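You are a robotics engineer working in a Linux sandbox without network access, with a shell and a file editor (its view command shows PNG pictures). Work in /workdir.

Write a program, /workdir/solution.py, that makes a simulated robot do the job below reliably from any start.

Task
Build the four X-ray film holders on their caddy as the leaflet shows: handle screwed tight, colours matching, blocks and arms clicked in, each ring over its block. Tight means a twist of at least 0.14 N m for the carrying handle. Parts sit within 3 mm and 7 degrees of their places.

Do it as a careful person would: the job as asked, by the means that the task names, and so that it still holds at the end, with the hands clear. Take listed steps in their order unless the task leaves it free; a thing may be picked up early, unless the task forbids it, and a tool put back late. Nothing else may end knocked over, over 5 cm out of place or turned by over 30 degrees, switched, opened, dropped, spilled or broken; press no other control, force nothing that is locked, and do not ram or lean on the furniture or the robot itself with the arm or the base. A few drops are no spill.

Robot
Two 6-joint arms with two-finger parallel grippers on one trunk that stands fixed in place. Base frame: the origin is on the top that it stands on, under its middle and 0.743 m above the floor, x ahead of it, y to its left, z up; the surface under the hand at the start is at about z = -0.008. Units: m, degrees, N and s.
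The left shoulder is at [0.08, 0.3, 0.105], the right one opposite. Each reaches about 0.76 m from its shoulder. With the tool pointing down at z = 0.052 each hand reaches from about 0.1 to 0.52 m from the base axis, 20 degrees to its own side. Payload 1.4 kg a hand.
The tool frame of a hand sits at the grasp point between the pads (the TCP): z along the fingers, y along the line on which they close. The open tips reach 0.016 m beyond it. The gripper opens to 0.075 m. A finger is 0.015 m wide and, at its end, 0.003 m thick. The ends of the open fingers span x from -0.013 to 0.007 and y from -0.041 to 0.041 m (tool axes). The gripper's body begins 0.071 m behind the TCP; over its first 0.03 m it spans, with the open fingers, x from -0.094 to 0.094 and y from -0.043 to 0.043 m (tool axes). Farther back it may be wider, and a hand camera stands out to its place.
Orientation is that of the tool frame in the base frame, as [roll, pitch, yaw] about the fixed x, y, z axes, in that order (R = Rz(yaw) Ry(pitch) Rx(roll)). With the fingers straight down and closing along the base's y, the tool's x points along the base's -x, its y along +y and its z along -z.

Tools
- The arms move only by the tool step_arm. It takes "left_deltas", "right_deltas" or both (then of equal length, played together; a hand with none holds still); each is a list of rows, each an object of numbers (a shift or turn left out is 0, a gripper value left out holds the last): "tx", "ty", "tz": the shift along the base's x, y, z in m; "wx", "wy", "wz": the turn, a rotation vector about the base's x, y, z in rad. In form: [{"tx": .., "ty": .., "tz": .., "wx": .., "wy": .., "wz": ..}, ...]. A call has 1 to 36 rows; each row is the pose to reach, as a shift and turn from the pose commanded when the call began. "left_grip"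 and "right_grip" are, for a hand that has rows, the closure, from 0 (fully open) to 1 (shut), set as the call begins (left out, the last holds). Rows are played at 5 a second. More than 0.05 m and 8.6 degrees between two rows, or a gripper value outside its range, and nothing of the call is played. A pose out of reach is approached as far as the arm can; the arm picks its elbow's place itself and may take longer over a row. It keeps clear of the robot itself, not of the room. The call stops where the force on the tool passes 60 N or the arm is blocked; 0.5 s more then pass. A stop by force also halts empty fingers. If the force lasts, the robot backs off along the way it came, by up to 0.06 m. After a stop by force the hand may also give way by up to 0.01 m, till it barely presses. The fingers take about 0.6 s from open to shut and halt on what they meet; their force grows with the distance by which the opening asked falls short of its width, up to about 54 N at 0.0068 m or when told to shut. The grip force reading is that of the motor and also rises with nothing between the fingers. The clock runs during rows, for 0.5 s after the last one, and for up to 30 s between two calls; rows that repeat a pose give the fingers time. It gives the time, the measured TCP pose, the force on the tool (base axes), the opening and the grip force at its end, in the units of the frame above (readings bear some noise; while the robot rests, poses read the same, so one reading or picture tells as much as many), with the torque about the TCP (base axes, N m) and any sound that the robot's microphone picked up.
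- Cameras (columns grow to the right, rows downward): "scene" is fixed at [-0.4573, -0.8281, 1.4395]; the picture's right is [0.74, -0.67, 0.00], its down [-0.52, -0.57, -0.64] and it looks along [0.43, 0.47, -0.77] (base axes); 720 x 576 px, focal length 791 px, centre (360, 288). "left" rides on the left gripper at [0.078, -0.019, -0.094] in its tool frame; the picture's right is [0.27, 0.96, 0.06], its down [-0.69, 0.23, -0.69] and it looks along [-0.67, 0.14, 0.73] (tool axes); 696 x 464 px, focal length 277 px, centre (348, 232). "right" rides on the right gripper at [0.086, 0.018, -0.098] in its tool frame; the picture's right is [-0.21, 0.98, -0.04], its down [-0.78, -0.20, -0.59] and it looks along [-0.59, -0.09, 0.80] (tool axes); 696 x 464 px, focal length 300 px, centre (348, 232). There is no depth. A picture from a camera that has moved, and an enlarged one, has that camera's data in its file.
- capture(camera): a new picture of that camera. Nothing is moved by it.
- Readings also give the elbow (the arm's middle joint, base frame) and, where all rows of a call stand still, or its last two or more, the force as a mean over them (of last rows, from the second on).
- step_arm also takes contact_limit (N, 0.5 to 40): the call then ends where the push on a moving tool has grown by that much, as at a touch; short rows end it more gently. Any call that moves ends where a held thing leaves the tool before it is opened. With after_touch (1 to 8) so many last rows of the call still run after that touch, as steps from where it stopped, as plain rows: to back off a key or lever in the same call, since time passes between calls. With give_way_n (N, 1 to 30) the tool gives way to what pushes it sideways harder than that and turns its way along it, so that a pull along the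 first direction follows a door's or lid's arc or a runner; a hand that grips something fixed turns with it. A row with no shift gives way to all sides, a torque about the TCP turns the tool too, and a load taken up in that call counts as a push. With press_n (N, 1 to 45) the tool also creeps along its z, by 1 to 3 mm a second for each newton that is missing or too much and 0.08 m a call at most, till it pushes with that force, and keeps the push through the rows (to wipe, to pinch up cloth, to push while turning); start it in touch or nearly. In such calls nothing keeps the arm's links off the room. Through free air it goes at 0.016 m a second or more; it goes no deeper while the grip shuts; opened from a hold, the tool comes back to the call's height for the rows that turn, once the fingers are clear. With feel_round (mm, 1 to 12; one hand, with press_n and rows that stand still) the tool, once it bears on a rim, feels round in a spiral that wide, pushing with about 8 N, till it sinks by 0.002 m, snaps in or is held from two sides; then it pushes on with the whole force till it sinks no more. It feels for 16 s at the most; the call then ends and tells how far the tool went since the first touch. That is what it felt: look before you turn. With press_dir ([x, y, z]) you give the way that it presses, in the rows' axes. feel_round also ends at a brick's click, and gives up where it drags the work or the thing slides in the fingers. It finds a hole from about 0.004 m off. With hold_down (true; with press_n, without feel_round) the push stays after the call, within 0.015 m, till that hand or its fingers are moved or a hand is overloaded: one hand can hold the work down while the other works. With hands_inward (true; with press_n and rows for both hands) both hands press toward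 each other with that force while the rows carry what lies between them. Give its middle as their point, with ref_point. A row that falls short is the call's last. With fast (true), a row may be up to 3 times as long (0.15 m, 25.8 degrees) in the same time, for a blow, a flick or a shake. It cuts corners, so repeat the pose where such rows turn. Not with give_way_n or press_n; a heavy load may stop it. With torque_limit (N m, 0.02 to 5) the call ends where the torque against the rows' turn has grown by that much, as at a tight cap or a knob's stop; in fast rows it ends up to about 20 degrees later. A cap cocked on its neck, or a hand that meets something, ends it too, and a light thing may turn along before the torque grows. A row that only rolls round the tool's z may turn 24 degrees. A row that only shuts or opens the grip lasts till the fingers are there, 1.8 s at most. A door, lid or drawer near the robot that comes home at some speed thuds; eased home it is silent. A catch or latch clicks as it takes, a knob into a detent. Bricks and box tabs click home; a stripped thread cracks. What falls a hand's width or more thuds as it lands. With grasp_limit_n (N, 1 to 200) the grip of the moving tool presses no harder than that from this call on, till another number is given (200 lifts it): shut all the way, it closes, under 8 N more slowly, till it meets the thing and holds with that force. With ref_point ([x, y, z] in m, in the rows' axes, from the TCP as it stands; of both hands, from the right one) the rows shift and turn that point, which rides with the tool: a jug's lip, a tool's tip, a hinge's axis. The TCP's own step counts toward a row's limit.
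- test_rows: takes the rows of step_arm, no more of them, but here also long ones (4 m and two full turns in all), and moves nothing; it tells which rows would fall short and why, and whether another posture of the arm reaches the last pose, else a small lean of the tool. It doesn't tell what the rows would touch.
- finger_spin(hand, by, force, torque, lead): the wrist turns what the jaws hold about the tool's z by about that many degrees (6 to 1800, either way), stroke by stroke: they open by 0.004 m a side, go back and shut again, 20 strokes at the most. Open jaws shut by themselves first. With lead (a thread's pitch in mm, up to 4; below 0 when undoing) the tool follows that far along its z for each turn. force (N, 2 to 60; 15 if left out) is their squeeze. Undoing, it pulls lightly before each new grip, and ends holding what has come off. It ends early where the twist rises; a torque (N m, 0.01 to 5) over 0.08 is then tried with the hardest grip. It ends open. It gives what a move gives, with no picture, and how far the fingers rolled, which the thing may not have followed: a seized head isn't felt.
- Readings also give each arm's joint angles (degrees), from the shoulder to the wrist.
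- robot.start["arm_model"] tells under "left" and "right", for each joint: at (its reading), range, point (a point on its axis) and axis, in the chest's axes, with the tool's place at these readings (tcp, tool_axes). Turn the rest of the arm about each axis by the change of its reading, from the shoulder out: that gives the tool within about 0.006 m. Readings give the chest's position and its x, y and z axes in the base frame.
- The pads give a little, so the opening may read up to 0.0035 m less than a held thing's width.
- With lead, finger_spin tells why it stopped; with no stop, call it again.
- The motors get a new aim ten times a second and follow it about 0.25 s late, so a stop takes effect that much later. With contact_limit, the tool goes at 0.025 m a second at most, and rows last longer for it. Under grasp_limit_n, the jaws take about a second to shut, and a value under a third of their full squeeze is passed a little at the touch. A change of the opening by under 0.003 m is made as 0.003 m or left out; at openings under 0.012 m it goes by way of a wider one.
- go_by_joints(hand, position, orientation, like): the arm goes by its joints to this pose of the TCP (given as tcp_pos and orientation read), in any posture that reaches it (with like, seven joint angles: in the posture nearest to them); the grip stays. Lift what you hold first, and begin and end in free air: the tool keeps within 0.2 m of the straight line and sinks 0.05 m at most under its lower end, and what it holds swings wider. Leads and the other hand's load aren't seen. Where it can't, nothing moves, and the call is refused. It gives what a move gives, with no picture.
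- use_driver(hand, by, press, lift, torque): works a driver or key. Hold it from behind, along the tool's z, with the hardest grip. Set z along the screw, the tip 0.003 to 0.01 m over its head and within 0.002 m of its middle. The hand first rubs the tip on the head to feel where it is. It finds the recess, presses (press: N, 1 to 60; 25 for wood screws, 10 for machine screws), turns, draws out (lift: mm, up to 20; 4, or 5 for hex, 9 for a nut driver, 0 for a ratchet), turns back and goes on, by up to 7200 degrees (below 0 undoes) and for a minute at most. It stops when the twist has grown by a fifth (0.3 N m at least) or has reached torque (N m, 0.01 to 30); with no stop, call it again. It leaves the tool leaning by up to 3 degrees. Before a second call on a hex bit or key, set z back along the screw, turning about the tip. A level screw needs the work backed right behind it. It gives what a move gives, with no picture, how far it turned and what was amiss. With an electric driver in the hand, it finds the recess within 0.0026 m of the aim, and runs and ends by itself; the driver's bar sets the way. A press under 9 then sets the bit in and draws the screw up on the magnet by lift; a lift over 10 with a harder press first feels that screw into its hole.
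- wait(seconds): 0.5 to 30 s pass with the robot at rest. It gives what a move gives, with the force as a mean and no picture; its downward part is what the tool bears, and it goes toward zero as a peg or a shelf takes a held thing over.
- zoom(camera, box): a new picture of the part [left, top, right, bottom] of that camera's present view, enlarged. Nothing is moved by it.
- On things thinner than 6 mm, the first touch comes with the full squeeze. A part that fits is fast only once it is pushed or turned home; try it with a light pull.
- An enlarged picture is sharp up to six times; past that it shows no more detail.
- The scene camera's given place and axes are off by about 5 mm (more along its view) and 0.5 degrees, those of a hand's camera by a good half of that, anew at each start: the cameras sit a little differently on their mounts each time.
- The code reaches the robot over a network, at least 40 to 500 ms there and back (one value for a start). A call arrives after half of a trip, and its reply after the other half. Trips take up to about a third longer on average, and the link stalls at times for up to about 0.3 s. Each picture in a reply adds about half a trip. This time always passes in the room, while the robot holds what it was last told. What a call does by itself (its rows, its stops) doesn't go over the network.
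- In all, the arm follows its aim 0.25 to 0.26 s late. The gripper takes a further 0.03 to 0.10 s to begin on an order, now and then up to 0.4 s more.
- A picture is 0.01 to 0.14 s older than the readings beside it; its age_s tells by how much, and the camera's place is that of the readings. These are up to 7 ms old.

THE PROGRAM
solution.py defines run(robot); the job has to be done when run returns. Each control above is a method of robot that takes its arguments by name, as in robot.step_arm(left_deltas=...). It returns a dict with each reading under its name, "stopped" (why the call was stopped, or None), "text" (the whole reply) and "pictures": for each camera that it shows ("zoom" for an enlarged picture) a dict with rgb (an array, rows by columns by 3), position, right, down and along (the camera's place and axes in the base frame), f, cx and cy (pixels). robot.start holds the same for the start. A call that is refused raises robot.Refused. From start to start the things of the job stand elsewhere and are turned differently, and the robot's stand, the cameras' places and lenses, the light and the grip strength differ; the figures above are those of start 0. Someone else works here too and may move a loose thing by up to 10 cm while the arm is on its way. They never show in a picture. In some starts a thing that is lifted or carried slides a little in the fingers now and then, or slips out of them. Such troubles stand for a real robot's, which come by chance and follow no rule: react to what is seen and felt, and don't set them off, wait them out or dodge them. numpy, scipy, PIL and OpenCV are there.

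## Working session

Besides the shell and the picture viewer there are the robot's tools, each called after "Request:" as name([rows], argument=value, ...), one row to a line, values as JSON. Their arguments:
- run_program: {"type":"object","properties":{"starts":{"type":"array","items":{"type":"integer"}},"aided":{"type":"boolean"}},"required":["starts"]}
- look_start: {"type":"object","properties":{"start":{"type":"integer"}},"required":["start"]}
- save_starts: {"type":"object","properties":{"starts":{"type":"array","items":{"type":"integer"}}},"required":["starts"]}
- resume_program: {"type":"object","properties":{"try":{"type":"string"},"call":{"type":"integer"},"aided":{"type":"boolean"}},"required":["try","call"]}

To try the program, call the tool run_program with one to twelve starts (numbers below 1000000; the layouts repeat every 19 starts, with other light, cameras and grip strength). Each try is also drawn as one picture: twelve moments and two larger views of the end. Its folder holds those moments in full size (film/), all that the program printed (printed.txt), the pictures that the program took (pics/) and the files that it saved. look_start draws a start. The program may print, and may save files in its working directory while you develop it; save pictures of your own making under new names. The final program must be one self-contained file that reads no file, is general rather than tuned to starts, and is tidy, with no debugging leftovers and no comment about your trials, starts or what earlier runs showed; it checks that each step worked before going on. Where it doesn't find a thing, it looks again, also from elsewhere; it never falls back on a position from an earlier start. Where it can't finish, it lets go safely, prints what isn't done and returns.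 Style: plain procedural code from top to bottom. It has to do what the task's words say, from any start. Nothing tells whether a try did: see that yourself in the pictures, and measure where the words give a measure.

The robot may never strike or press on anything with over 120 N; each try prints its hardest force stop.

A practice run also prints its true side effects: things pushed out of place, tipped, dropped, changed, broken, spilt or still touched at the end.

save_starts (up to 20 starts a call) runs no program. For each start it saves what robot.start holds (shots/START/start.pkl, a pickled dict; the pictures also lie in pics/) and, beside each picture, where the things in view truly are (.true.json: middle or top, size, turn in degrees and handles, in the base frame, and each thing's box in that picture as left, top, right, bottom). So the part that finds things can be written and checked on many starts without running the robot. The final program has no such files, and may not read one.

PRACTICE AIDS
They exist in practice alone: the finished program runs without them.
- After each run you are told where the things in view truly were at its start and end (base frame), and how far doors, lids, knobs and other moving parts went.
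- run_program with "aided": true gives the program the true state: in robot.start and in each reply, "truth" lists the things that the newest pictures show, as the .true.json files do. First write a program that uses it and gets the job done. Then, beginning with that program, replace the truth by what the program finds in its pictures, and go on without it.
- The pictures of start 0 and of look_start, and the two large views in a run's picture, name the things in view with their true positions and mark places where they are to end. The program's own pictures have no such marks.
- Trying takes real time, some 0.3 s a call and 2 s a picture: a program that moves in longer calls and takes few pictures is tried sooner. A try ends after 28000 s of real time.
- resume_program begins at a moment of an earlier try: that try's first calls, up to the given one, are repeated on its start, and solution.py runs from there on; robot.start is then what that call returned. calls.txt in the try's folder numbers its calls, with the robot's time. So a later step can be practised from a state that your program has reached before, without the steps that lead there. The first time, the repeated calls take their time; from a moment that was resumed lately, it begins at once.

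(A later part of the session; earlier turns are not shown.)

```bash
cd /workdir/dev; cat src/40_room.py src/50_motion.py src/60_look.py src/65_calib.py
```

```text
# ---------------------------------------------------------------- the room

FAR = 30 * MM           # gaps are not told apart beyond this
TRAVEL_GAP = 10 * MM


def add_thing(name, body, T, **facts):
    S["things"][name] = dict(name=name, body=body, T=T, **facts)
    return S["things"][name]


def arm_bulk(hand, q=None):
    frames = link_frames(hand, S[hand]["q"] if q is None else q)
    return [(body, frames[k]) for k, body in LINK_BULK.items()]


def standing(skip=()):
    """Body and pose of everything whose place is known."""
    return [(t["body"], t["T"]) for t in S["things"].values() if t["T"] is not None and t["name"] not in skip]


def gaps_to(obstacles, centres, radii):
    """The least gap between each set of balls and the obstacles."""
    least = np.full(len(centres), FAR)
    flat, radii = centres.reshape(-1, 3), np.broadcast_to(radii, centres.shape[:2]).ravel()
    order = np.argsort(flat[:, 2] - radii)
    flat, radii, owner = flat[order], radii[order], order // centres.shape[1]
    bottoms = flat[:, 2] - radii
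    for body, T in obstacles:
        count = np.searchsorted(bottoms, place(T, body["points"])[:, 2].max() + FAR)
        apart = flat[:count] - place(T, body["middle"])
        near = np.flatnonzero(np.einsum("nc,nc->n", apart, apart) < (body["radius"] + radii[:count] + FAR) ** 2)
        if len(near):
            local = place(inv(T), flat[near]).astype(np.float32)
            gap = np.full(len(near), np.inf)
            for low, high in zip(body["low"].astype(np.float32), body["high"].astype(np.float32)):
                out = np.maximum(low - local, local - high)
                beyond = np.maximum(out, 0)
                deepest = np.maximum(np.maximum(out[:, 0], out[:, 1]), out[:, 2])
                gap = np.minimum(gap, np.sqrt(np.einsum("nc,nc->n", beyond, beyond)) + np.minimum(deepest, 0))
            np.minimum.at(least, owner[near], gap - radii[near])
    return least


def tool_balls(hand, opening, load=None):
    """The hand's balls, the larger the farther they lie from the fingertips, and those of a load (body, pose)."""
    balls = hand_balls(hand, opening)
    balls[:, 3] += 0.03 * norm(balls[:, :3] - 0.01 * Z)
    if load is not None:
        carried = body_balls(load[0])
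        balls = np.r_[balls, np.c_[place(load[1], carried[:, :3]), carried[:, 3]]]
    return balls


def clearance(hand, q, balls, obstacles):
    """For each posture, the least gap between the arm and the obstacles or its own upper arm."""
    if len(q) > 500:
        return np.concatenate([clearance(hand, q[i:i + 500], balls, obstacles) for i in range(0, len(q), 500)])
    frames = link_frames(hand, q)
    parts = [(k, b + [0, 0, 0, 8 * MM]) for k, b in LINK_BALLS.items()] + [(6, balls)]
    centres = np.concatenate([place(frames[k], b[:, :3]) for k, b in parts], 1)
    gaps = gaps_to(obstacles, centres, np.concatenate([b[:, 3] for _, b in parts]))
    by_arm = place(inv(frames[1]) @ frames[6], balls[:, :3])
    by_arm[..., 2] -= np.clip(by_arm[..., 2], -0.1, UPPER_ARM)
    return np.minimum(gaps, (norm(by_arm) - balls[:, 3]).min(-1, initial=1) - 0.06)


def postures(hand, T):
    """Joint angles for tool poses, and how much room each leaves to the joints' ends and to a straight elbow."""
    q = inverse(hand, T)
    return q, joint_room(hand, q - S[hand]["offsets"])


def effort(a, b):
    """About the seconds that a move between two postures takes."""
    return norm((a - b) * [2.2, 2.0, 1.6, 1.4, 1.4, 1.3])


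def floor_under(points, skip=()):
    """The height of the table, the board or the caddy under each point."""
    height = np.full(len(points), -1.0)
    for name in {"table", "board", "caddy"} - set(skip):
        body, T = S["things"][name]["body"], S["things"][name]["T"]
        local = place(inv(T), points)[:, :2]
        over = ((local > body["low"][0, :2]) & (local < body["high"][0, :2])).all(1)
        height = np.where(over, np.maximum(height, T[2, 3]), height)
    return height


def route(hand, goal, balls, obstacles):
    """Postures to pass on a clear way to the goal, or None."""
    start = S[hand]["q"]
    ends = np.minimum(clearance(hand, np.array([start, goal]), balls, obstacles) - 1.5 * MM, TRAVEL_GAP)

    def clear(a, b):
        a, b = np.broadcast_arrays(np.atleast_2d(a), np.atleast_2d(b))
        good = np.ones(len(a), bool)
        for spacing in (0.5, 0.07):
            legs = [np.linspace(a[i], b[i], int(effort(a[i], b[i]) / spacing) + 3)[1:-1] for i in np.flatnonzero(good)]
            if legs:
                q, leg = np.concatenate(legs), np.repeat(np.flatnonzero(good), [len(l) for l in legs])
                need = np.minimum(ends[0] + 0.02 * effort(q, start), ends[1] + 0.02 * effort(q, goal))
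                good[leg[clearance(hand, q, balls, obstacles) < np.minimum(need, TRAVEL_GAP + 4 * MM)]] = False
        return good

    if clear(start, goal)[0]:
        return [goal]
    trees = [[[start]], [[goal]]]
    for spread in (0.15, 0.3, 0.15, 0.5, 0.3, 0.7):
        for tree, other in (trees, trees[::-1]):
            stems = [tree[i] for i in DICE.integers(len(tree), size=60)]
            roots = np.array([stem[-1] for stem in stems])
            lifted = inverse(hand, raised(forward(hand, roots), DICE.uniform(0.01, 0.1, 60)))
            lifted = np.where(np.isnan(lifted).any(1, keepdims=True), roots - [0, 0.1, 0.1, 0.15, 0, 0], lifted)
            pull = DICE.uniform(-0.5, 0.8, (60, 1)).clip(0) * (other[0][0] - roots)
            tips = lifted + pull + spread * DICE.uniform(0, 1, (60, 1)) * DICE.normal([0, -0.5, -0.5, -0.5, 0, 0], 1, (60, 6))
            usable = np.flatnonzero(joint_room(hand, tips - S[hand]["offsets"]) > 0)[:30]
            tree += [stems[i] + [tips[i]] for i in usable[clear(roots[usable], tips[usable])]]
        ways = [a + b[::-1] for a in trees[0] for b in trees[1]]
        joints = [(a[-1], b[-1]) for a in trees[0] for b in trees[1]]
        lengths = np.array([effort(np.array(w[1:]), np.array(w[:-1])).sum() + 0.2 * len(w) for w in ways])
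        order = np.argsort(lengths * DICE.uniform(1, 1 + spread, len(ways)))
        for batch in (order[:12], order[12:60]):
            if len(batch):
                open_ways = batch[clear(*np.array([joints[i] for i in batch]).swapaxes(0, 1))]
                if len(open_ways):
                    return ways[min(open_ways, key=lambda i: lengths[i])][1:]
    return None


# ---------------------------------------------------------------- moving

FULL_OPENING = 0.075
TRAIL = np.array([0.6, 1.0, 1.0, 0.8, 0.8, 0.7]) * DEG      # how far a free joint may rest from its command


def read_arms(reply):
    S["reply"] = reply
    S["clicked"] |= any(word in (reply.get("heard") or "") for word in ("snap", "click"))
    for hand in HANDS:
        arm = S[hand]
        arm["motors"] = read_joints(hand, reply)
        arm["q"] = arm["motors"] + slip(hand, arm["motors"]) - BACKLASH * arm["heading"]
        arm["opening"] = reply[hand + "_opening"]


def tool_pose(hand):
    return forward(hand, S[hand]["q"])


def play(hand, path, opening=None, **options):
    """Plays postures as rows. Returns the last reply."""
    arm = S[hand]
    path = np.array(path)
    path = np.r_[[arm["command"]], path - slip(hand, path - slip(hand, path))]
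    moves = offset(pose_as_read(hand, path[1:]), pose_as_read(hand, path[:-1]))
    splits = np.maximum(norm(moves[:, :3]) / 0.045, norm(moves[:, 3:]) / (8.2 * DEG)).astype(int)
    path = np.concatenate([np.linspace(a, b, n + 2 + (n > 1))[1:] for a, b, n in zip(path, path[1:], splits)])
    if opening is not None:
        options[hand + "_grip"] = float(np.clip(1 - opening / FULL_OPENING, 0, 1))
    for first in range(0, len(path), 36):
        piece = path[first:first + 36]
        rows = offset(pose_as_read(hand, piece), pose_as_read(hand, arm["command"]))
        for step in np.diff(np.r_[[arm["command"]], piece], axis=0):
            arm["heading"] = np.clip(arm["heading"] + step / (0.5 * DEG), -1, 1)
        options[hand + "_deltas"] = [dict(zip(("tx", "ty", "tz", "wx", "wy", "wz"), row)) for row in rows.tolist()]
        read_arms(S["robot"].step_arm(**options))
        arm["command"] = arm["motors"] if S["reply"]["stopped"] else piece[-1]
        if S["reply"]["stopped"]:
            break
    return S["reply"]


def commanded(hand):
    return S[hand]["command"] + slip(hand, S[hand]["command"])


def paced(hand, corners, step):
    """Postures along a way from the commanded one, slowing toward each corner."""
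    path, a = [], commanded(hand)
    for b in corners:
        fine = np.linspace(a, b, 41)
        T = forward(hand, fine)
        moves = offset(T[1:], T[:-1])
        load = np.maximum(norm(moves[:, :3]) / step, norm(moves[:, 3:]) / (8 * DEG))
        load = np.r_[0, np.cumsum(np.maximum(load, np.abs(b - a).max() / 40 / (10 * DEG)))]
        marks = np.linspace(0, load[-1], int(load[-1]) + 2)[1:]
        marks = np.r_[0.4 * marks[0], marks[:-1], marks[-1] - 0.3 * marks[0], marks[-1]]
        path += [a + (b - a) * share for share in np.interp(marks, load, np.linspace(0, 1, 41))]
        a = b
    return path


def rest_in_air(hand):
    """In free air the command lies close to the reading; a wider gap means that the arm was held up."""
    arm = S[hand]
    behind = arm["command"] - arm["motors"]
    if S["reply"]["stopped"] or np.abs(behind).max() > 6 * DEG:
        raise Setback("the %s arm did not get where it was sent" % hand)
    arm["command"] = arm["motors"] + np.clip(behind, -TRAIL, TRAIL)


def moving_balls(hand, opening=None):
    held = S[hand]["held"]
    return tool_balls(hand, S[hand]["opening"] if opening is None else opening, held and (held["body"], held["in_hand"]))


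def in_the_way(hand, skip=()):
    return standing(skip) + arm_bulk(OTHER[hand])


def travel(hand, goal, opening=None):
    """Goes to a posture through free air."""
    balls = np.r_[moving_balls(hand), moving_balls(hand, opening)] if opening else moving_balls(hand)
    corners = route(hand, goal, balls, in_the_way(hand))
    if corners is None:
        raise Setback("no clear way for the %s arm" % hand)
    play(hand, paced(hand, corners, 0.035), opening)
    rest_in_air(hand)


def resting_posture(hand):
    return np.array([0.3 * np.sign(S[hand]["base"][1, 3]), -0.15, -0.15, 1.1, 0, 0])


def park(hand):
    if effort(S[hand]["q"], resting_posture(hand)) > 0.4:
        travel(hand, resting_posture(hand))


# ---------------------------------------------------------------- looking

def camera_pose(shot):
    axes = np.array([shot["right"], shot["down"], shot["along"]]).T
    return pose(shot["position"], Rotation.from_matrix(axes).as_matrix())


def lens(hand, q=None):
    """The hand camera's wide view, without a picture."""
    return dict(S[hand]["lens"], camera=forward(hand, S[hand]["q"] if q is None else q) @ S[hand]["mount"])


def photograph(hand, points=None, margin=0.0):
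    """A picture from a hand camera, enlarged round the points if some are given."""
    view, enlargement = lens(hand), 1
    if points is not None:
        pixels, depth = project(view, points)
        rim = margin * view["f"] / np.median(depth)
        low, high = np.clip([pixels.min(0) - rim, pixels.max(0) + rim], 0, view["size"])
        enlargement = min((view["size"] / (high - low + 1)).min(), 6)
    if enlargement < 1.15:
        return prepared(S["robot"].capture(camera=hand)["pictures"][hand], view["camera"])
    span = view["size"] / enlargement
    corner = np.clip((low + high - span) / 2, 0, view["size"] - span)
    frame = [int(round(v)) for v in np.r_[corner, corner + span]]
    return prepared(S["robot"].zoom(camera=hand, box=frame)["pictures"]["zoom"], view["camera"])


def screens_for(hand, skip=(), q=None, swell=1.5 * MM):
    """Everything that may hide a thing from a hand's camera."""
    frames = link_frames(hand, S[hand]["q"] if q is None else q)
    screens = [(body, T, swell) for body, T in standing(tuple(skip) + ("table", "board", "unknown", "leaflet"))]
    screens += [(body, T, 0.0) for body, T in arm_bulk(OTHER[hand]) + [(LINK_BULK[1], frames[1])]]
    screens.append((shape(finger_solids(S[hand]["opening"] / MM), 1.0, 1.0), frames[6], 1.2 * MM))
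    held = S[hand]["held"]
    if held and held["name"] not in skip:
        screens.append((held["body"], frames[6] @ held["in_hand"], 1.0 * MM))
    return screens


def viewpoints(hand, target, distances, slopes, count=4000):
    """Reachable postures whose camera has the target in the free half of its picture."""
    view = dict(S[hand]["lens"], camera=pose())
    rays = sight_line(view, DICE.uniform([0.35, 0.18], [0.65, 0.32], (count, 2)) * view["size"])
    aim = Rotation.from_rotvec(unit(np.cross(rays, Z)) * np.arccos(rays[:, 2:])).as_matrix()
    heading, roll = DICE.uniform(-np.pi, np.pi, (2, count))
    cameras = (pose(target) @ turn(Z, heading) @ turn(Y, (90 + DICE.uniform(*slopes, count)) * DEG)
               @ turn(Z, roll) @ pose(-DICE.uniform(*distances, (count, 1)) * Z, aim))
    q, room = postures(hand, cameras @ inv(S[hand]["mount"]))
    return q[room > 3 * DEG]


def take_turn(hand):
    park(OTHER[hand])


def go_to_first(hand, candidates):
    """Goes to the first of the postures that has room round it and a way to it."""
    roomy = candidates[clearance(hand, candidates, moving_balls(hand), in_the_way(hand)) > TRAVEL_GAP]
    for q in roomy[:4]:
        try:
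            travel(hand, q)
            return True
        except Setback as setback:
            print(setback)
    return False


def go_and_see(hand, target, distances, slopes):
    take_turn(hand)
    q = viewpoints(hand, target, distances, slopes)
    return go_to_first(hand, q[np.argsort(effort(q, S[hand]["q"]))])


def nearer_hand(point):
    return min(HANDS, key=lambda hand: norm(point - S[hand]["base"][:3, 3]))


def colour_mask(picture, colour):
    purity = colour_of(picture["layers"], HUES[colour])[1]
    return (purity > np.clip(np.percentile(purity[::8, ::8], 80) + 0.14, 0.2, 0.34)).astype(np.uint8)


def coloured_points(body, count):
    """Points on a body's coloured solids, and their colours."""
    index = np.flatnonzero(np.isin(body["tones"][body["owner"]], list(HUES)))
    index = np.random.default_rng(0).permutation(index)[:count]
    return body["at"][index], body["tones"][body["owner"][index]]


def distances_from(mask):
    return cv2.distanceTransform(1 - mask, cv2.DIST_L2, 3)


def off_colour(picture, distances, points, colours, T, limit):
    """For each pose, how far the points lie from patches of their colours, on average."""
    pixels, depth = project(picture, place(T, points))
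    inside = in_frame(picture, pixels)
    column, row = np.clip(pixels + 0.5, 0, picture["size"] - 1).astype(int).transpose(2, 0, 1)
    far = np.zeros(depth.shape)
    for colour, image in distances.items():
        far[:, colours == colour] = image[row[:, colours == colour], column[:, colours == colour]]
    return np.where(inside, np.minimum(far * depth / picture["f"], limit), 0.7 * limit).mean(1)


def annealed(cost, T, spread, rounds=8):
    """The pose of least cost near T, by ever narrower random tries."""
    for k in range(rounds):
        tries = np.r_[[T], nudged(T, DICE.normal(size=(400, 6)) * spread * 0.68 ** k)]
        T = tries[cost(tries).argmin()]
    return T


def search_caddy(picture, T, span, swing):
    """The pose within span and swing of T that puts the caddy's pockets on their colours."""
    points, colours = coloured_points(S["things"]["caddy"]["body"], 64)
    distances = {colour: distances_from(colour_mask(picture, colour)) for colour in HUES}
    steps = np.arange(-span, span + MM, 0.012)
    grid = np.array(list(itertools.product(steps, steps, [0], [0], [0], np.arange(-swing, swing + DEG, 10 * DEG))))
    tries = nudged(T, grid)
    T = tries[off_colour(picture, distances, points, colours, tries, 0.025).argmin()]
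    return annealed(lambda tries: off_colour(picture, distances, points, colours, tries, 0.012), T,
                    [0.008, 0.008, 0.01, 0.03, 0.03, 0.06])


# ---------------------------------------------------------------- calibration

# Rows: nudge of the arm's foot, nudge of the camera, joint offsets, joint give per metre of lever.
ARM_USUAL = np.array([[0, 0, -MM, 0, -0.85 * DEG, 0], [0] * 6, [0, 0, 0.5 * DEG, 0, 0, 0],
                      np.array([0, -1.6, 0.2, -3, -3, 0]) * DEG])
ARM_DOUBT = np.array([[10 * MM, 3 * MM, 2 * MM, 0.3 * DEG, 0.5 * DEG, 0], [2 * MM, 2 * MM, 4 * MM] + [0.3 * DEG] * 3,
                      np.array([0.6, 0.4, 0.5, 2.5, 1.2, 2]) * DEG, np.array([0, 0.5, 0.8, 1.1, 2, 0.5]) * DEG])
USUAL_SCALE, SCALE_DOUBT = 0.97, 0.04


def whitening(information, shift, swing):
    """The matrix that turns a pose's error into independent errors of size one."""
    spread = np.linalg.inv(information + np.eye(6)) + np.diag(np.repeat([shift, swing], 3) ** 2)
    return np.linalg.inv(np.linalg.cholesky(spread))


def set_arm_errors(hand, values):
    foot, camera, offsets, give = ARM_USUAL + ARM_DOUBT * values.reshape(4, 6)
    arm = S[hand]
    arm.update(base=nudged(arm["nominal base"], foot), mount=nudged(arm["nominal mount"], camera),
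               offsets=offsets, give=give)


def set_up_arm(hand, start):
    """Reads the arm's build, and finds its fingers in the first picture."""
    model, shot = start["arm_model"][hand], start["pictures"][hand]
    foot = pose(np.add(start["chest position"], [*model["point"][0][:2], model["point"][1][2]]))
    limits = np.sort(angles_of(hand, np.array(model["range"]).T), 0)
    useful = np.array([[-125, -180, -62, -180, -75, -180], [125, 180, 180, 180, 75, 180]]) * DEG
    S[hand] = {"nominal base": foot, "base": foot, "limits": np.clip(limits, *useful), "held": None,
               "heading": np.zeros(6)}
    motors = read_joints(hand, start)
    picture = prepared(shot, inv(pose_as_read(hand, motors)) @ camera_pose(shot))
    fingers = shape(finger_solids(start[hand + "_opening"] / MM), 1.0)
    fits = [fit([(picture, [])], fingers, pose(shift * MM), 5 * MM, [3 * MM] * 3 + [0.003] * 3, pose())
            for shift in np.array([(0, 0, 0), (3, 0, 3), (-3, 0, -3), (0, 4, 0), (0, -4, 0)])]
    T, share, information = max(fits, key=lambda found: found[1])
    S[hand].update({"nominal mount": picture["camera"], "command": motors,
                    "lens": {key: picture[key] for key in ("f", "centre", "size")},
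                    "fingers seen": (inv(picture["camera"]) @ T, whitening(information * (share > 0.85), 0.4 * MM, 0.1))})
    set_arm_errors(hand, np.zeros(24))


def sighting(hand, picture, T, information):
    arm = S[hand]
    return dict(hand=hand, motors=arm["motors"] - BACKLASH * arm["heading"], scale=S["scale"],
                seen=inv(picture["camera"]) @ T, weights=whitening(information, 0.35 * MM, 0.07 * DEG))


def calibrate(sightings, caddy):
    """Sets both arms' errors so that all sightings agree. Returns the caddy's pose, the kit's scale and the worst misfit."""
    def caddy_and_scale(values):
        return nudged(caddy, np.r_[values[48:51], 0, 0, values[51]]), USUAL_SCALE + SCALE_DOUBT * values[52]

    def misfits(values):
        T, scale = caddy_and_scale(values)
        rows = [values]
        for hand, errors in zip(HANDS, values[:48].reshape(2, 24)):
            set_arm_errors(hand, errors)
            seen, weights = S[hand]["fingers seen"]
            rows.append(weights @ offset(S[hand]["mount"] @ seen, pose()))
            own = [s for s in sightings if s["hand"] == hand]
            if own:
                motors, seen, weights, scales = (np.array([s[k] for s in own]) for k in ("motors", "seen", "weights", "scale"))
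                seen[:, :3, 3] *= scale / scales[:, None]
                found = forward(hand, motors + slip(hand, motors)) @ S[hand]["mount"] @ seen
                rows.append(np.einsum("nij,nj->ni", weights, offset(found, T)).ravel())
        return np.concatenate(rows)

    values = least_squares(misfits, np.zeros(53), method="lm", xtol=1e-5).x
    worst = np.abs(misfits(values)).max()
    return (*caddy_and_scale(values), worst)
```

```bash
cd /workdir/dev; cat src/70_find.py src/75_start.py
```

```text
# ---------------------------------------------------------------- finding the parts

LOOSE_DOUBT = [10 * MM] * 3 + [0.25] * 3


def resting_turns(body):
    """The ways in which a body can lie on a flat top."""
    weights = [ConvexHull(c).volume * (3 if tone == "steel" else 1) for c, tone in zip(body["corners"], body["tones"])]
    middle = np.average([c.mean(0) for c in body["corners"]], axis=0, weights=weights)
    faces = ConvexHull(body["points"]).equations
    downs = []
    for face in faces:
        foot = middle - face[:3] * (face[:3] @ middle + face[3])
        if (faces[:, :3] @ foot + faces[:, 3]).max() < 0.1 * MM and all(face[:3] @ d < 0.99 for d in downs):
            downs.append(face[:3])
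    return np.array([pose(R=Rotation.align_vectors([-Z], [d])[0].as_matrix()) for d in downs])


def spun(turns, step):
    return (turn(Z, np.arange(0, 360, step) * DEG)[:, None] @ turns).reshape(-1, 4, 4)


def any_turn(part):
    return np.r_[part["turns"], pose(R=Rotation.from_quat(DICE.normal(size=(4000, 4))).as_matrix())]


def unexplained(picture, colour):
    """The pixels of a colour that no known thing accounts for."""
    mask = colour_mask(picture, colour)
    known = np.zeros_like(mask)
    for body, T in standing() + [(h["body"], tool_pose(k) @ h["in_hand"]) for k in HANDS for h in [S[k]["held"]] if h]:
        for corners in (c for c, tone in zip(body["corners"], body["tones"]) if tone == colour):
            pixels, depth = project(picture, place(T, corners))
            if depth.min() > 0.02:
                hull = cv2.convexHull(pixels.round().astype(np.int32))
                cv2.fillConvexPoly(known, hull, 1)
                cv2.polylines(known, [hull], True, 1, int(3 + 4 * MM * picture["f"] / depth.min()))
    return mask & (1 - known)


def patches(mask):
    contours = cv2.findContours(mask, cv2.RETR_CCOMP, cv2.CHAIN_APPROX_NONE)
    return [c[:, 0].astype(float) for c, family in zip(contours[0], contours[1][0] if contours[0] else [])
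            if family[3] < 0 and cv2.contourArea(c) > 30]


def guesses(picture, mask, contour, part, turns, count=8):
    """The likeliest poses of a part that shows as a patch, and how far each is off the patch."""
    body, eye = part["body"], picture["camera"][:3, 3]
    points, colours = coloured_points(body, 130)
    anchor = body["corners"][0] if part["kind"] == "arm" else body["points"]
    middle = (contour.min(0) + contour.max(0)) / 2
    ray = sight_line(picture, middle)
    floor = floor_under(np.array([eye + ray * (0.01 - eye[2]) / ray[2]]))[0]
    centre = place(turns, anchor.mean(0))
    height = floor + centre[:, 2] - place(turns, body["points"])[..., 2].min(1)
    aim = np.tile(middle, (len(turns), 1))
    for _ in range(2):
        rays = sight_line(picture, aim)
        T = pose(eye + rays * ((height - eye[2]) / rays[:, 2])[:, None] - centre) @ turns
        pixels = project(picture, place(T, anchor))[0]
        aim += middle - (pixels.min(1) + pixels.max(1)) / 2
    cost = off_colour(picture, {part["colour"]: distances_from(mask)}, points, colours, T, 6 * MM)
    short = np.argsort(cost)[:500]
    T, cost = T[short], cost[short]
    pixels, depth = project(picture, place(T, points))
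    rim = contour[::len(contour) // 32 + 1]
    squares = (pixels ** 2).sum(-1)[..., None] - 2 * pixels @ rim.T + (rim ** 2).sum(1)
    cost += np.minimum(np.sqrt(squares.min(1).clip(0)) * depth.mean() / picture["f"], 8 * MM).mean(1)
    chosen = []
    for i in np.argsort(cost)[:40 * count]:
        if len(chosen) < count and (not chosen or norm(offset(T[chosen], T[i])[:, 3:]).min() > 25 * DEG):
            chosen.append(i)
    return T[chosen], cost[chosen]


def likeness(views, body, T, usually_shown=0.7):
    """How well the views bear out a pose: the share of the outline found, lessened where much of it is hidden."""
    found = seen = whole = 0
    for picture, screens in views:
        edges = edge_profiles(picture, body, T, screens, MM)
        if edges:
            weight = edge_errors(edges, T, max(1.5, 0.4 * MM / edges["grain"]))[1][~edges["crease"]]
            wide = dict(picture, centre=picture["centre"] + 1e4, size=picture["size"] + 2e4)
            shown, full = (len(outline(*args, 5000)[0]) for args in ((picture, body, T, screens), (wide, body, T, [])))
            found, seen, whole = found + shown * (weight > 0.15).mean(), seen + shown, max(whole, full)
    return found / max(seen, usually_shown * whole, 1)


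def hover_of(body, T):
    """How far a body is above the table, the board or the caddy."""
    points = place(T, body["points"])
    shifts = np.array([X, -X, Y, -Y]) * 5 * MM
    return (points[:, 2] - np.min([floor_under(points + shift) for shift in shifts], 0)).min()


def best_fit(views, body, starts, reach, doubt=LOOSE_DOUBT, usually_shown=0.7):
    """The best pose fitted from several starts, its likeness, and that of the best different pose."""
    def tried(T, reach, prior):
        T = fit(views, body, T, reach, doubt, prior)[0]
        return likeness(views, body, T, usually_shown) * (hover_of(body, T) > -7 * MM), T, prior

    results = [tried(T, reach, T) for T in starts]
    for _ in range(10):
        score, T, prior = max(results, key=lambda result: result[0])
        if not 0.35 < score < 0.9:
            break
        shaken = nudged(T, DICE.normal(size=6) * np.minimum(doubt, [1.5 * MM] * 3 + [0.07] * 3))
        results.append(tried(shaken, DICE.choice([2.4, 4]) * MM, prior))
    score, T, _ = max(results, key=lambda result: result[0])
    return T, score, max([0] + [other for other, pose, _ in results if norm(offset(pose, T)[3:]) > 20 * DEG])


def missing_parts():
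    return [t for t in S["things"].values() if "kind" in t and t["T"] is None and all(S[hand]["held"] is not t for hand in HANDS)]


def recognise(hand, wide, thorough=False):
    """Looks closely at each unexplained patch of colour that may be a missing part."""
    eye = wide["camera"][:3, 3]
    leaflet = S["things"]["leaflet"]
    for colour in {part.get("colour") for part in missing_parts()} & set(HUES):
        mask = unexplained(wide, colour)
        for contour in sorted(patches(mask), key=len, reverse=True):
            ray = sight_line(wide, contour.mean(0))
            spot = eye + ray * (0.01 - eye[2]) / min(ray[2], -0.01)
            span = np.ptp(contour, axis=0).max() * project(wide, spot)[1] / wide["f"]
            if (ray[2] > -0.4 or norm(spot - eye) > 0.5 or not 0.012 < span < 0.2
                    or hidden(eye, spot[None], [(leaflet["body"], leaflet["T"], 0.0)])[0]):
                continue
            wanted = [part for part in missing_parts() if part.get("colour") == colour]
            options = [(part, *guesses(wide, mask, contour, part, any_turn(part) if thorough else part["turns"])) for part in wanted]
            for part, starts, costs in sorted(options, key=lambda option: option[2][0]):
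                if costs[0] < 4.5 * MM:
                    close = photograph(hand, place(starts[costs < costs[0] + 0.7 * MM], part["body"]["points"]).reshape(-1, 3), 8 * MM)
                    views = [(close, screens_for(hand))] + part.get("glimpse", [])
                    T, score, rival = best_fit(views, part["body"], starts, 5 * MM)
                    part["glimpse"] = views[:1] if score > 0.7 else []
                    if score > 0.78 and 1 - rival > 0.04 + 1.5 * (1 - score):
                        part.update(T=T, glimpse=[])
                        break


def edge_field(picture, screens):
    """At each pixel that the gripper leaves free, the doubled direction across the edges near it."""
    gx, gy = (cv2.Sobel(picture["layers"][..., 3], cv2.CV_32F, *order, scale=0.25) for order in ((1, 0), (0, 1)))
    field = cv2.merge([gx * gx - gy * gy, 2 * gx * gy]) / (gx * gx + gy * gy + 12)[..., None]
    grid = np.stack(np.meshgrid(*(np.arange(4, size, 8) for size in picture["size"])), -1)
    eye = picture["camera"][:3, 3]
    covered = hidden(eye, eye + 0.16 * sight_line(picture, grid.reshape(-1, 2)), screens).reshape(grid.shape[:2])
    covered = cv2.resize(cv2.dilate(covered.astype(np.float32), None), tuple(picture["size"]))
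    return cv2.GaussianBlur(field, (0, 0), 1.5) * (1 - covered[..., None])


def handle_evidence(picture, field, T):
    """For each pose, how much the picture's edges follow the sides of the handle."""
    profile = np.array([(2, 11), (22, 5), (42, 5), (62, 5), (82, 5), (118, 14), (123, 14), (129, 14)])
    heights, radii = profile.T * S["scale"] * MM
    middle = place(T, 0.06 * Z)
    near = np.flatnonzero(in_frame(picture, project(picture, middle)[0]) & (norm(middle - picture["camera"][:3, 3]) < 0.4))
    pixels, depth = project(picture, place(T[near], np.outer(heights, Z)))
    across = unit((pixels[:, -1:] - pixels[:, :1])[..., ::-1] * [1, -1] + 1e-9)
    doubled = np.stack([across[..., 0] ** 2 - across[..., 1] ** 2, 2 * across[..., 0] * across[..., 1]], -1)
    sides = []
    for side in (1, -1):
        at = pixels + side * across * (radii * picture["f"] / depth)[..., None]
        column, row = np.clip(at + 0.5, 0, picture["size"] - 1).astype(int).transpose(2, 0, 1)
        sides.append((field[row, column] * doubled).sum(-1) * in_frame(picture, at))
    evidence = np.zeros(len(T))
    evidence[near] = (np.minimum(*sides) + np.mean(sides, 0)).mean(1).clip(0) ** 2
    return evidence


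def find_handle(views, spots, turns):
    """Searches the views for the handle at the spots and in each of the turns, then looks closely at the likeliest places."""
    part = S["things"]["handle"]
    body, fields, starts = part["body"], [edge_field(*view) for view in views], []
    for R in turns:
        low = place(R, body["points"])[:, 2].min()
        T = pose(np.c_[spots[:, :2] - place(R, body["middle"])[:2], floor_under(spots) - low]) @ R
        evidence = sum(handle_evidence(picture, field, T) for (picture, _), field in zip(views, fields))
        for _ in range(8):
            best = evidence.argmax()
            starts.append((evidence[best], T[best]))
            evidence[norm(spots - spots[best]) < 0.012] = 0
    starts, doubt = [T for _, T in sorted(starts, key=lambda start: -start[0])[:16]], [6 * MM] * 3 + [0.08] * 3
    for _ in range(2):
        T, score, _ = best_fit(views, body, starts, 4 * MM, doubt)
        hand = nearer_hand(T[:3, 3])
        if score < 0.45 or not go_and_see(hand, place(T, body["middle"]), (0.2, 0.3), (40, 65)):
            return
        views.append((photograph(hand, place(T, body["points"]), 10 * MM), screens_for(hand)))
        T, score, _ = best_fit(views[::-1], body, [T], 4 * MM, doubt)
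        if min(score, likeness(views[-1:], body, T)) > 0.62:
            part["T"] = T
            return


def table_spots(step):
    return np.array(list(itertools.product(np.arange(0.0, 0.68, step), np.arange(-0.6, 0.62, step), [0.01])))


def covers(hand, q, spots):
    """For each posture, the spots that its camera sees well."""
    view = lens(hand, q)
    pixels = project(view, spots)[0] / view["size"]
    rays = spots - view["camera"][:, None, :3, 3]
    free = (pixels[..., 1] < 0.38 + 0.9 * (np.abs(pixels[..., 0] - 0.5) - 0.2).clip(0)) & (pixels[..., 1] > 0.08)
    return free & (np.abs(pixels[..., 0] - 0.5) < 0.44) & (norm(rays) < 0.42) & (rays[..., 2] < -0.55 * norm(rays))


def survey(hand, spots, interest, most, views, thorough=False):
    """Looks from up to so many places at the spots of most interest, until nothing is missing."""
    take_turn(hand)
    for _ in range(most):
        if not missing_parts():
            return
        own = interest * (norm(spots - S[hand]["base"][:3, 3]) < norm(spots - S[OTHER[hand]]["base"][:3, 3]) + 0.15)
        targets = spots[DICE.choice(len(spots), 6000, p=own / own.sum())]
        q = viewpoints(hand, targets, (0.2, 0.36), (45, 90), len(targets))
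        q = q[clearance(hand, q, moving_balls(hand), in_the_way(hand)) > TRAVEL_GAP][:300]
        if go_to_first(hand, q[np.argsort(-(covers(hand, q, spots) @ own) / (8 + effort(q, S[hand]["q"])))]):
            wide = photograph(hand)
            recognise(hand, wide, thorough)
            views.append((wide, screens_for(hand)))
            interest[covers(hand, S[hand]["q"][None], spots)[0]] *= 0.2


# ---------------------------------------------------------------- taking stock

def keep_above(height):
    """Keeps the arms above a height for as long as it isn't known what stands on the table."""
    add_thing("unknown", bulk(((-2000, 2000), (-2000, 2000), (-300, 0))), None if height is None else pose(height * Z))


def set_up(robot):
    S.update(robot=robot, things={}, scale=USUAL_SCALE, clicked=False)
    for hand in HANDS:
        set_up_arm(hand, robot.start)
        foot = bulk(((-50, 50), (-110, 110), (-20, 8)), ((-50, 50), (-50, 50), (0, 150)))
        add_thing(hand + " foot", foot, pose(S[hand]["base"][:3, 3] * [1, 1, 0]))
    read_arms(robot.start)
    add_thing("mast", bulk(((-54, 54), (-54, 54), (-20, 65)), ((-200, 32), (-32, 32), (0, 700))), pose())
    add_thing("table", bulk(((-2000, 2000), (-2000, 2000), (-300, 0))), pose())
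    add_thing("leaflet", bulk(((0, 200), (-290, 290), (-10, 315))), pose([0.46, 0.03, 0]) @ turn(Y, 30 * DEG))
    add_thing("caddy", shape(caddy_solids(), S["scale"]), None)
    keep_above(0.145)
    for hand in HANDS:
        play(hand, paced(hand, [S[hand]["q"] - [0, 0.2, 0.1, 0, 0, 0]], 0.035))
    for hand in HANDS:
        park(hand)


def sight_caddy(hand, guess, span, views):
    """Finds the caddy in the hand's camera. Returns the sighting and the pose, or None."""
    body, wide = S["things"]["caddy"]["body"], photograph(hand)
    screens, doubt = screens_for(hand, ["caddy"]), [0.03] * 3 + [0.2] * 3
    T, share, _ = fit([(wide, screens)], body, search_caddy(wide, guess, span, 30 * DEG), 8 * MM, doubt)
    if share < 0.6:
        return None
    close = photograph(hand, place(T, body["points"]), 4 * MM)
    T, share, information = fit([(close, screens)], body, T, 3 * MM, doubt)
    if share < 0.8:
        return None
    seen = sighting(hand, close, T, information)
    views.append((wide, seen))
    return seen, T


def calibrate_on_caddy(sightings, views, count, distances):
    """Adds sightings of the caddy from postures as different as can be, and calibrates the arms on them."""
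    caddy = S["things"]["caddy"]
    for hand in sorted(HANDS, key=lambda h: -effort(S[h]["q"], resting_posture(h))):
        take_turn(hand)
        been = [s["motors"] for s in sightings if s["hand"] == hand]
        for attempt in range(count + 8):
            if sum(s["hand"] == hand for s in sightings) >= count:
                break
            sure = caddy["T"] is not None and attempt < count + 2
            guess = caddy["T"] if sure else pose([0.33, 0.05, 0.015] + attempt * 0.01 * DICE.normal(size=3) * [1, 2, 0])
            q = viewpoints(hand, guess[:3, 3], distances if sure else (0.3, 0.38), (40, 90), 8000)
            novelty = np.min([effort(q, other) for other in been], 0) if been else 0
            if not go_to_first(hand, q[np.argsort(0.15 * effort(q, S[hand]["q"]) - novelty)]):
                continue
            been.append(S[hand]["q"])
            found = sight_caddy(hand, guess, 0.11 if sure else 0.2, views)
            if found:
                level = pose(found[1][:3, 3]) @ turn(Z, np.arctan2(found[1][1, 0], found[1][0, 0]))
                sightings.append(found[0])
                caddy["T"], S["scale"], misfit = calibrate(sightings, level)
                if misfit > 8:
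                    del sightings[:-1]
                    caddy["T"], S["scale"], _ = calibrate(sightings, level)
                caddy["body"] = shape(caddy_solids(), S["scale"])
                read_arms(S["reply"])
    if len(sightings) < 2 * count:
        raise Setback("the caddy was not seen well enough")


def recalled(wide, seen):
    """An earlier picture as a view, with its camera's place as it is known now."""
    hand = seen["hand"]
    q = seen["motors"] + slip(hand, seen["motors"])
    return dict(wide, camera=lens(hand, q)["camera"]), screens_for(hand, q=q)


def on_caddy(x, y, z):
    return S["things"]["caddy"]["T"] @ pose(np.array([x, y, z]) * S["scale"] * MM)


def lay_out_board(views):
    """Places the table, the board with its stands and the leaflet, going by the caddy."""
    scale = S["scale"]
    board = shape([("unseen", box((-150, 150), (-400, 400), (-BOARD_THICK, 0))),
                   ("unseen", np.r_[np.subtract(PIN_AT, BOARD_AT), 0] + square(0, 2.5, (0, 12)))], scale, 1.0)
    add_thing("board", board, on_caddy(*BOARD_AT, -CADDY_THICK))
    S["things"]["table"]["T"] = on_caddy(0, 0, -CADDY_THICK - BOARD_THICK)
    for k, (x, y) in enumerate(STANDS_AT):
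        T = on_caddy(x, y, STAND_HIGH - CADDY_THICK) @ turn(Z, np.sign(y) * 90 * DEG)
        add_thing("stand %d" % k, shape(stand_solids(), scale), T)
    sheet = shape([("white", box((0, 1), (-206, 206), (0, 298)))], 1.0)
    guess = on_caddy(*BOARD_AT, -CADDY_THICK) @ pose([0.162, 0, -0.003]) @ turn(Y, 30 * DEG)
    doubt = [0.01, 0.05, 0.001, 0.001, 0.01, 0.03]
    T, share, _ = max((fit(views, sheet, guess @ pose(y * Y), 0.02, doubt, guess) for y in (-0.03, 0, 0.03)), key=lambda f: f[1])
    half, front = (214, -3) if share > 0.6 else (255, -12)
    add_thing("leaflet", bulk(((front, 200), (-half, half), (-10, 310))), T if share > 0.6 else guess)


def make_parts():
    """Builds the parts' bodies at the kit's scale, keeping what is known of their places."""
    makers = {"block": block_solids, "arm": arm_solids, "ring": ring_solids}
    for name in ORDER:
        colour, _, kind = name.rpartition(" ")
        solids = makers[kind](colour) if colour else handle_solids()
        body = shape(solids, S["scale"])
        lying = resting_turns(body) if colour else turn(X, np.array([0, 89, 180]) * DEG)
        leaning = turn(X, np.array([0, 75, 105, -75, -105] if kind == "arm" else []) * DEG)
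        part = add_thing(name, body, S["things"].get(name, {}).get("T"), kind=kind, colour=colour, solids=solids,
                         lying=lying, turns=spun(np.r_[lying, leaning], 6), fast=False, mounted=False)
        part["grasps"] = make_grasps(part)


def take_stock():
    """Calibrates the arms and finds the caddy, the board and all parts."""
    sightings, pictures = [], []
    calibrate_on_caddy(sightings, pictures, 3, (0.24, 0.36))
    views = [recalled(*picture) for picture in pictures]
    lay_out_board(views)
    make_parts()
    spots = table_spots(0.03)
    interest = np.exp(-norm((spots - S["things"]["board"]["T"][:3, 3]) / [0.3, 0.55, 1]) ** 4)
    for most in (4, 3, 4):
        for hand in sorted(HANDS, key=lambda h: -effort(S[h]["q"], resting_posture(h))):
            if S["things"]["handle"]["T"] is None:
                find_handle(views, table_spots(0.004), [pose()])
            if missing_parts():
                survey(hand, spots, interest, most, views)
    keep_above(0.145 if S["things"]["handle"]["T"] is None else 0.05)
    calibrate_on_caddy(sightings, pictures, 5, (0.17, 0.3))
    lay_out_board([recalled(*picture) for picture in pictures] + views[6:])
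    make_parts()
    keep_above(None)
```

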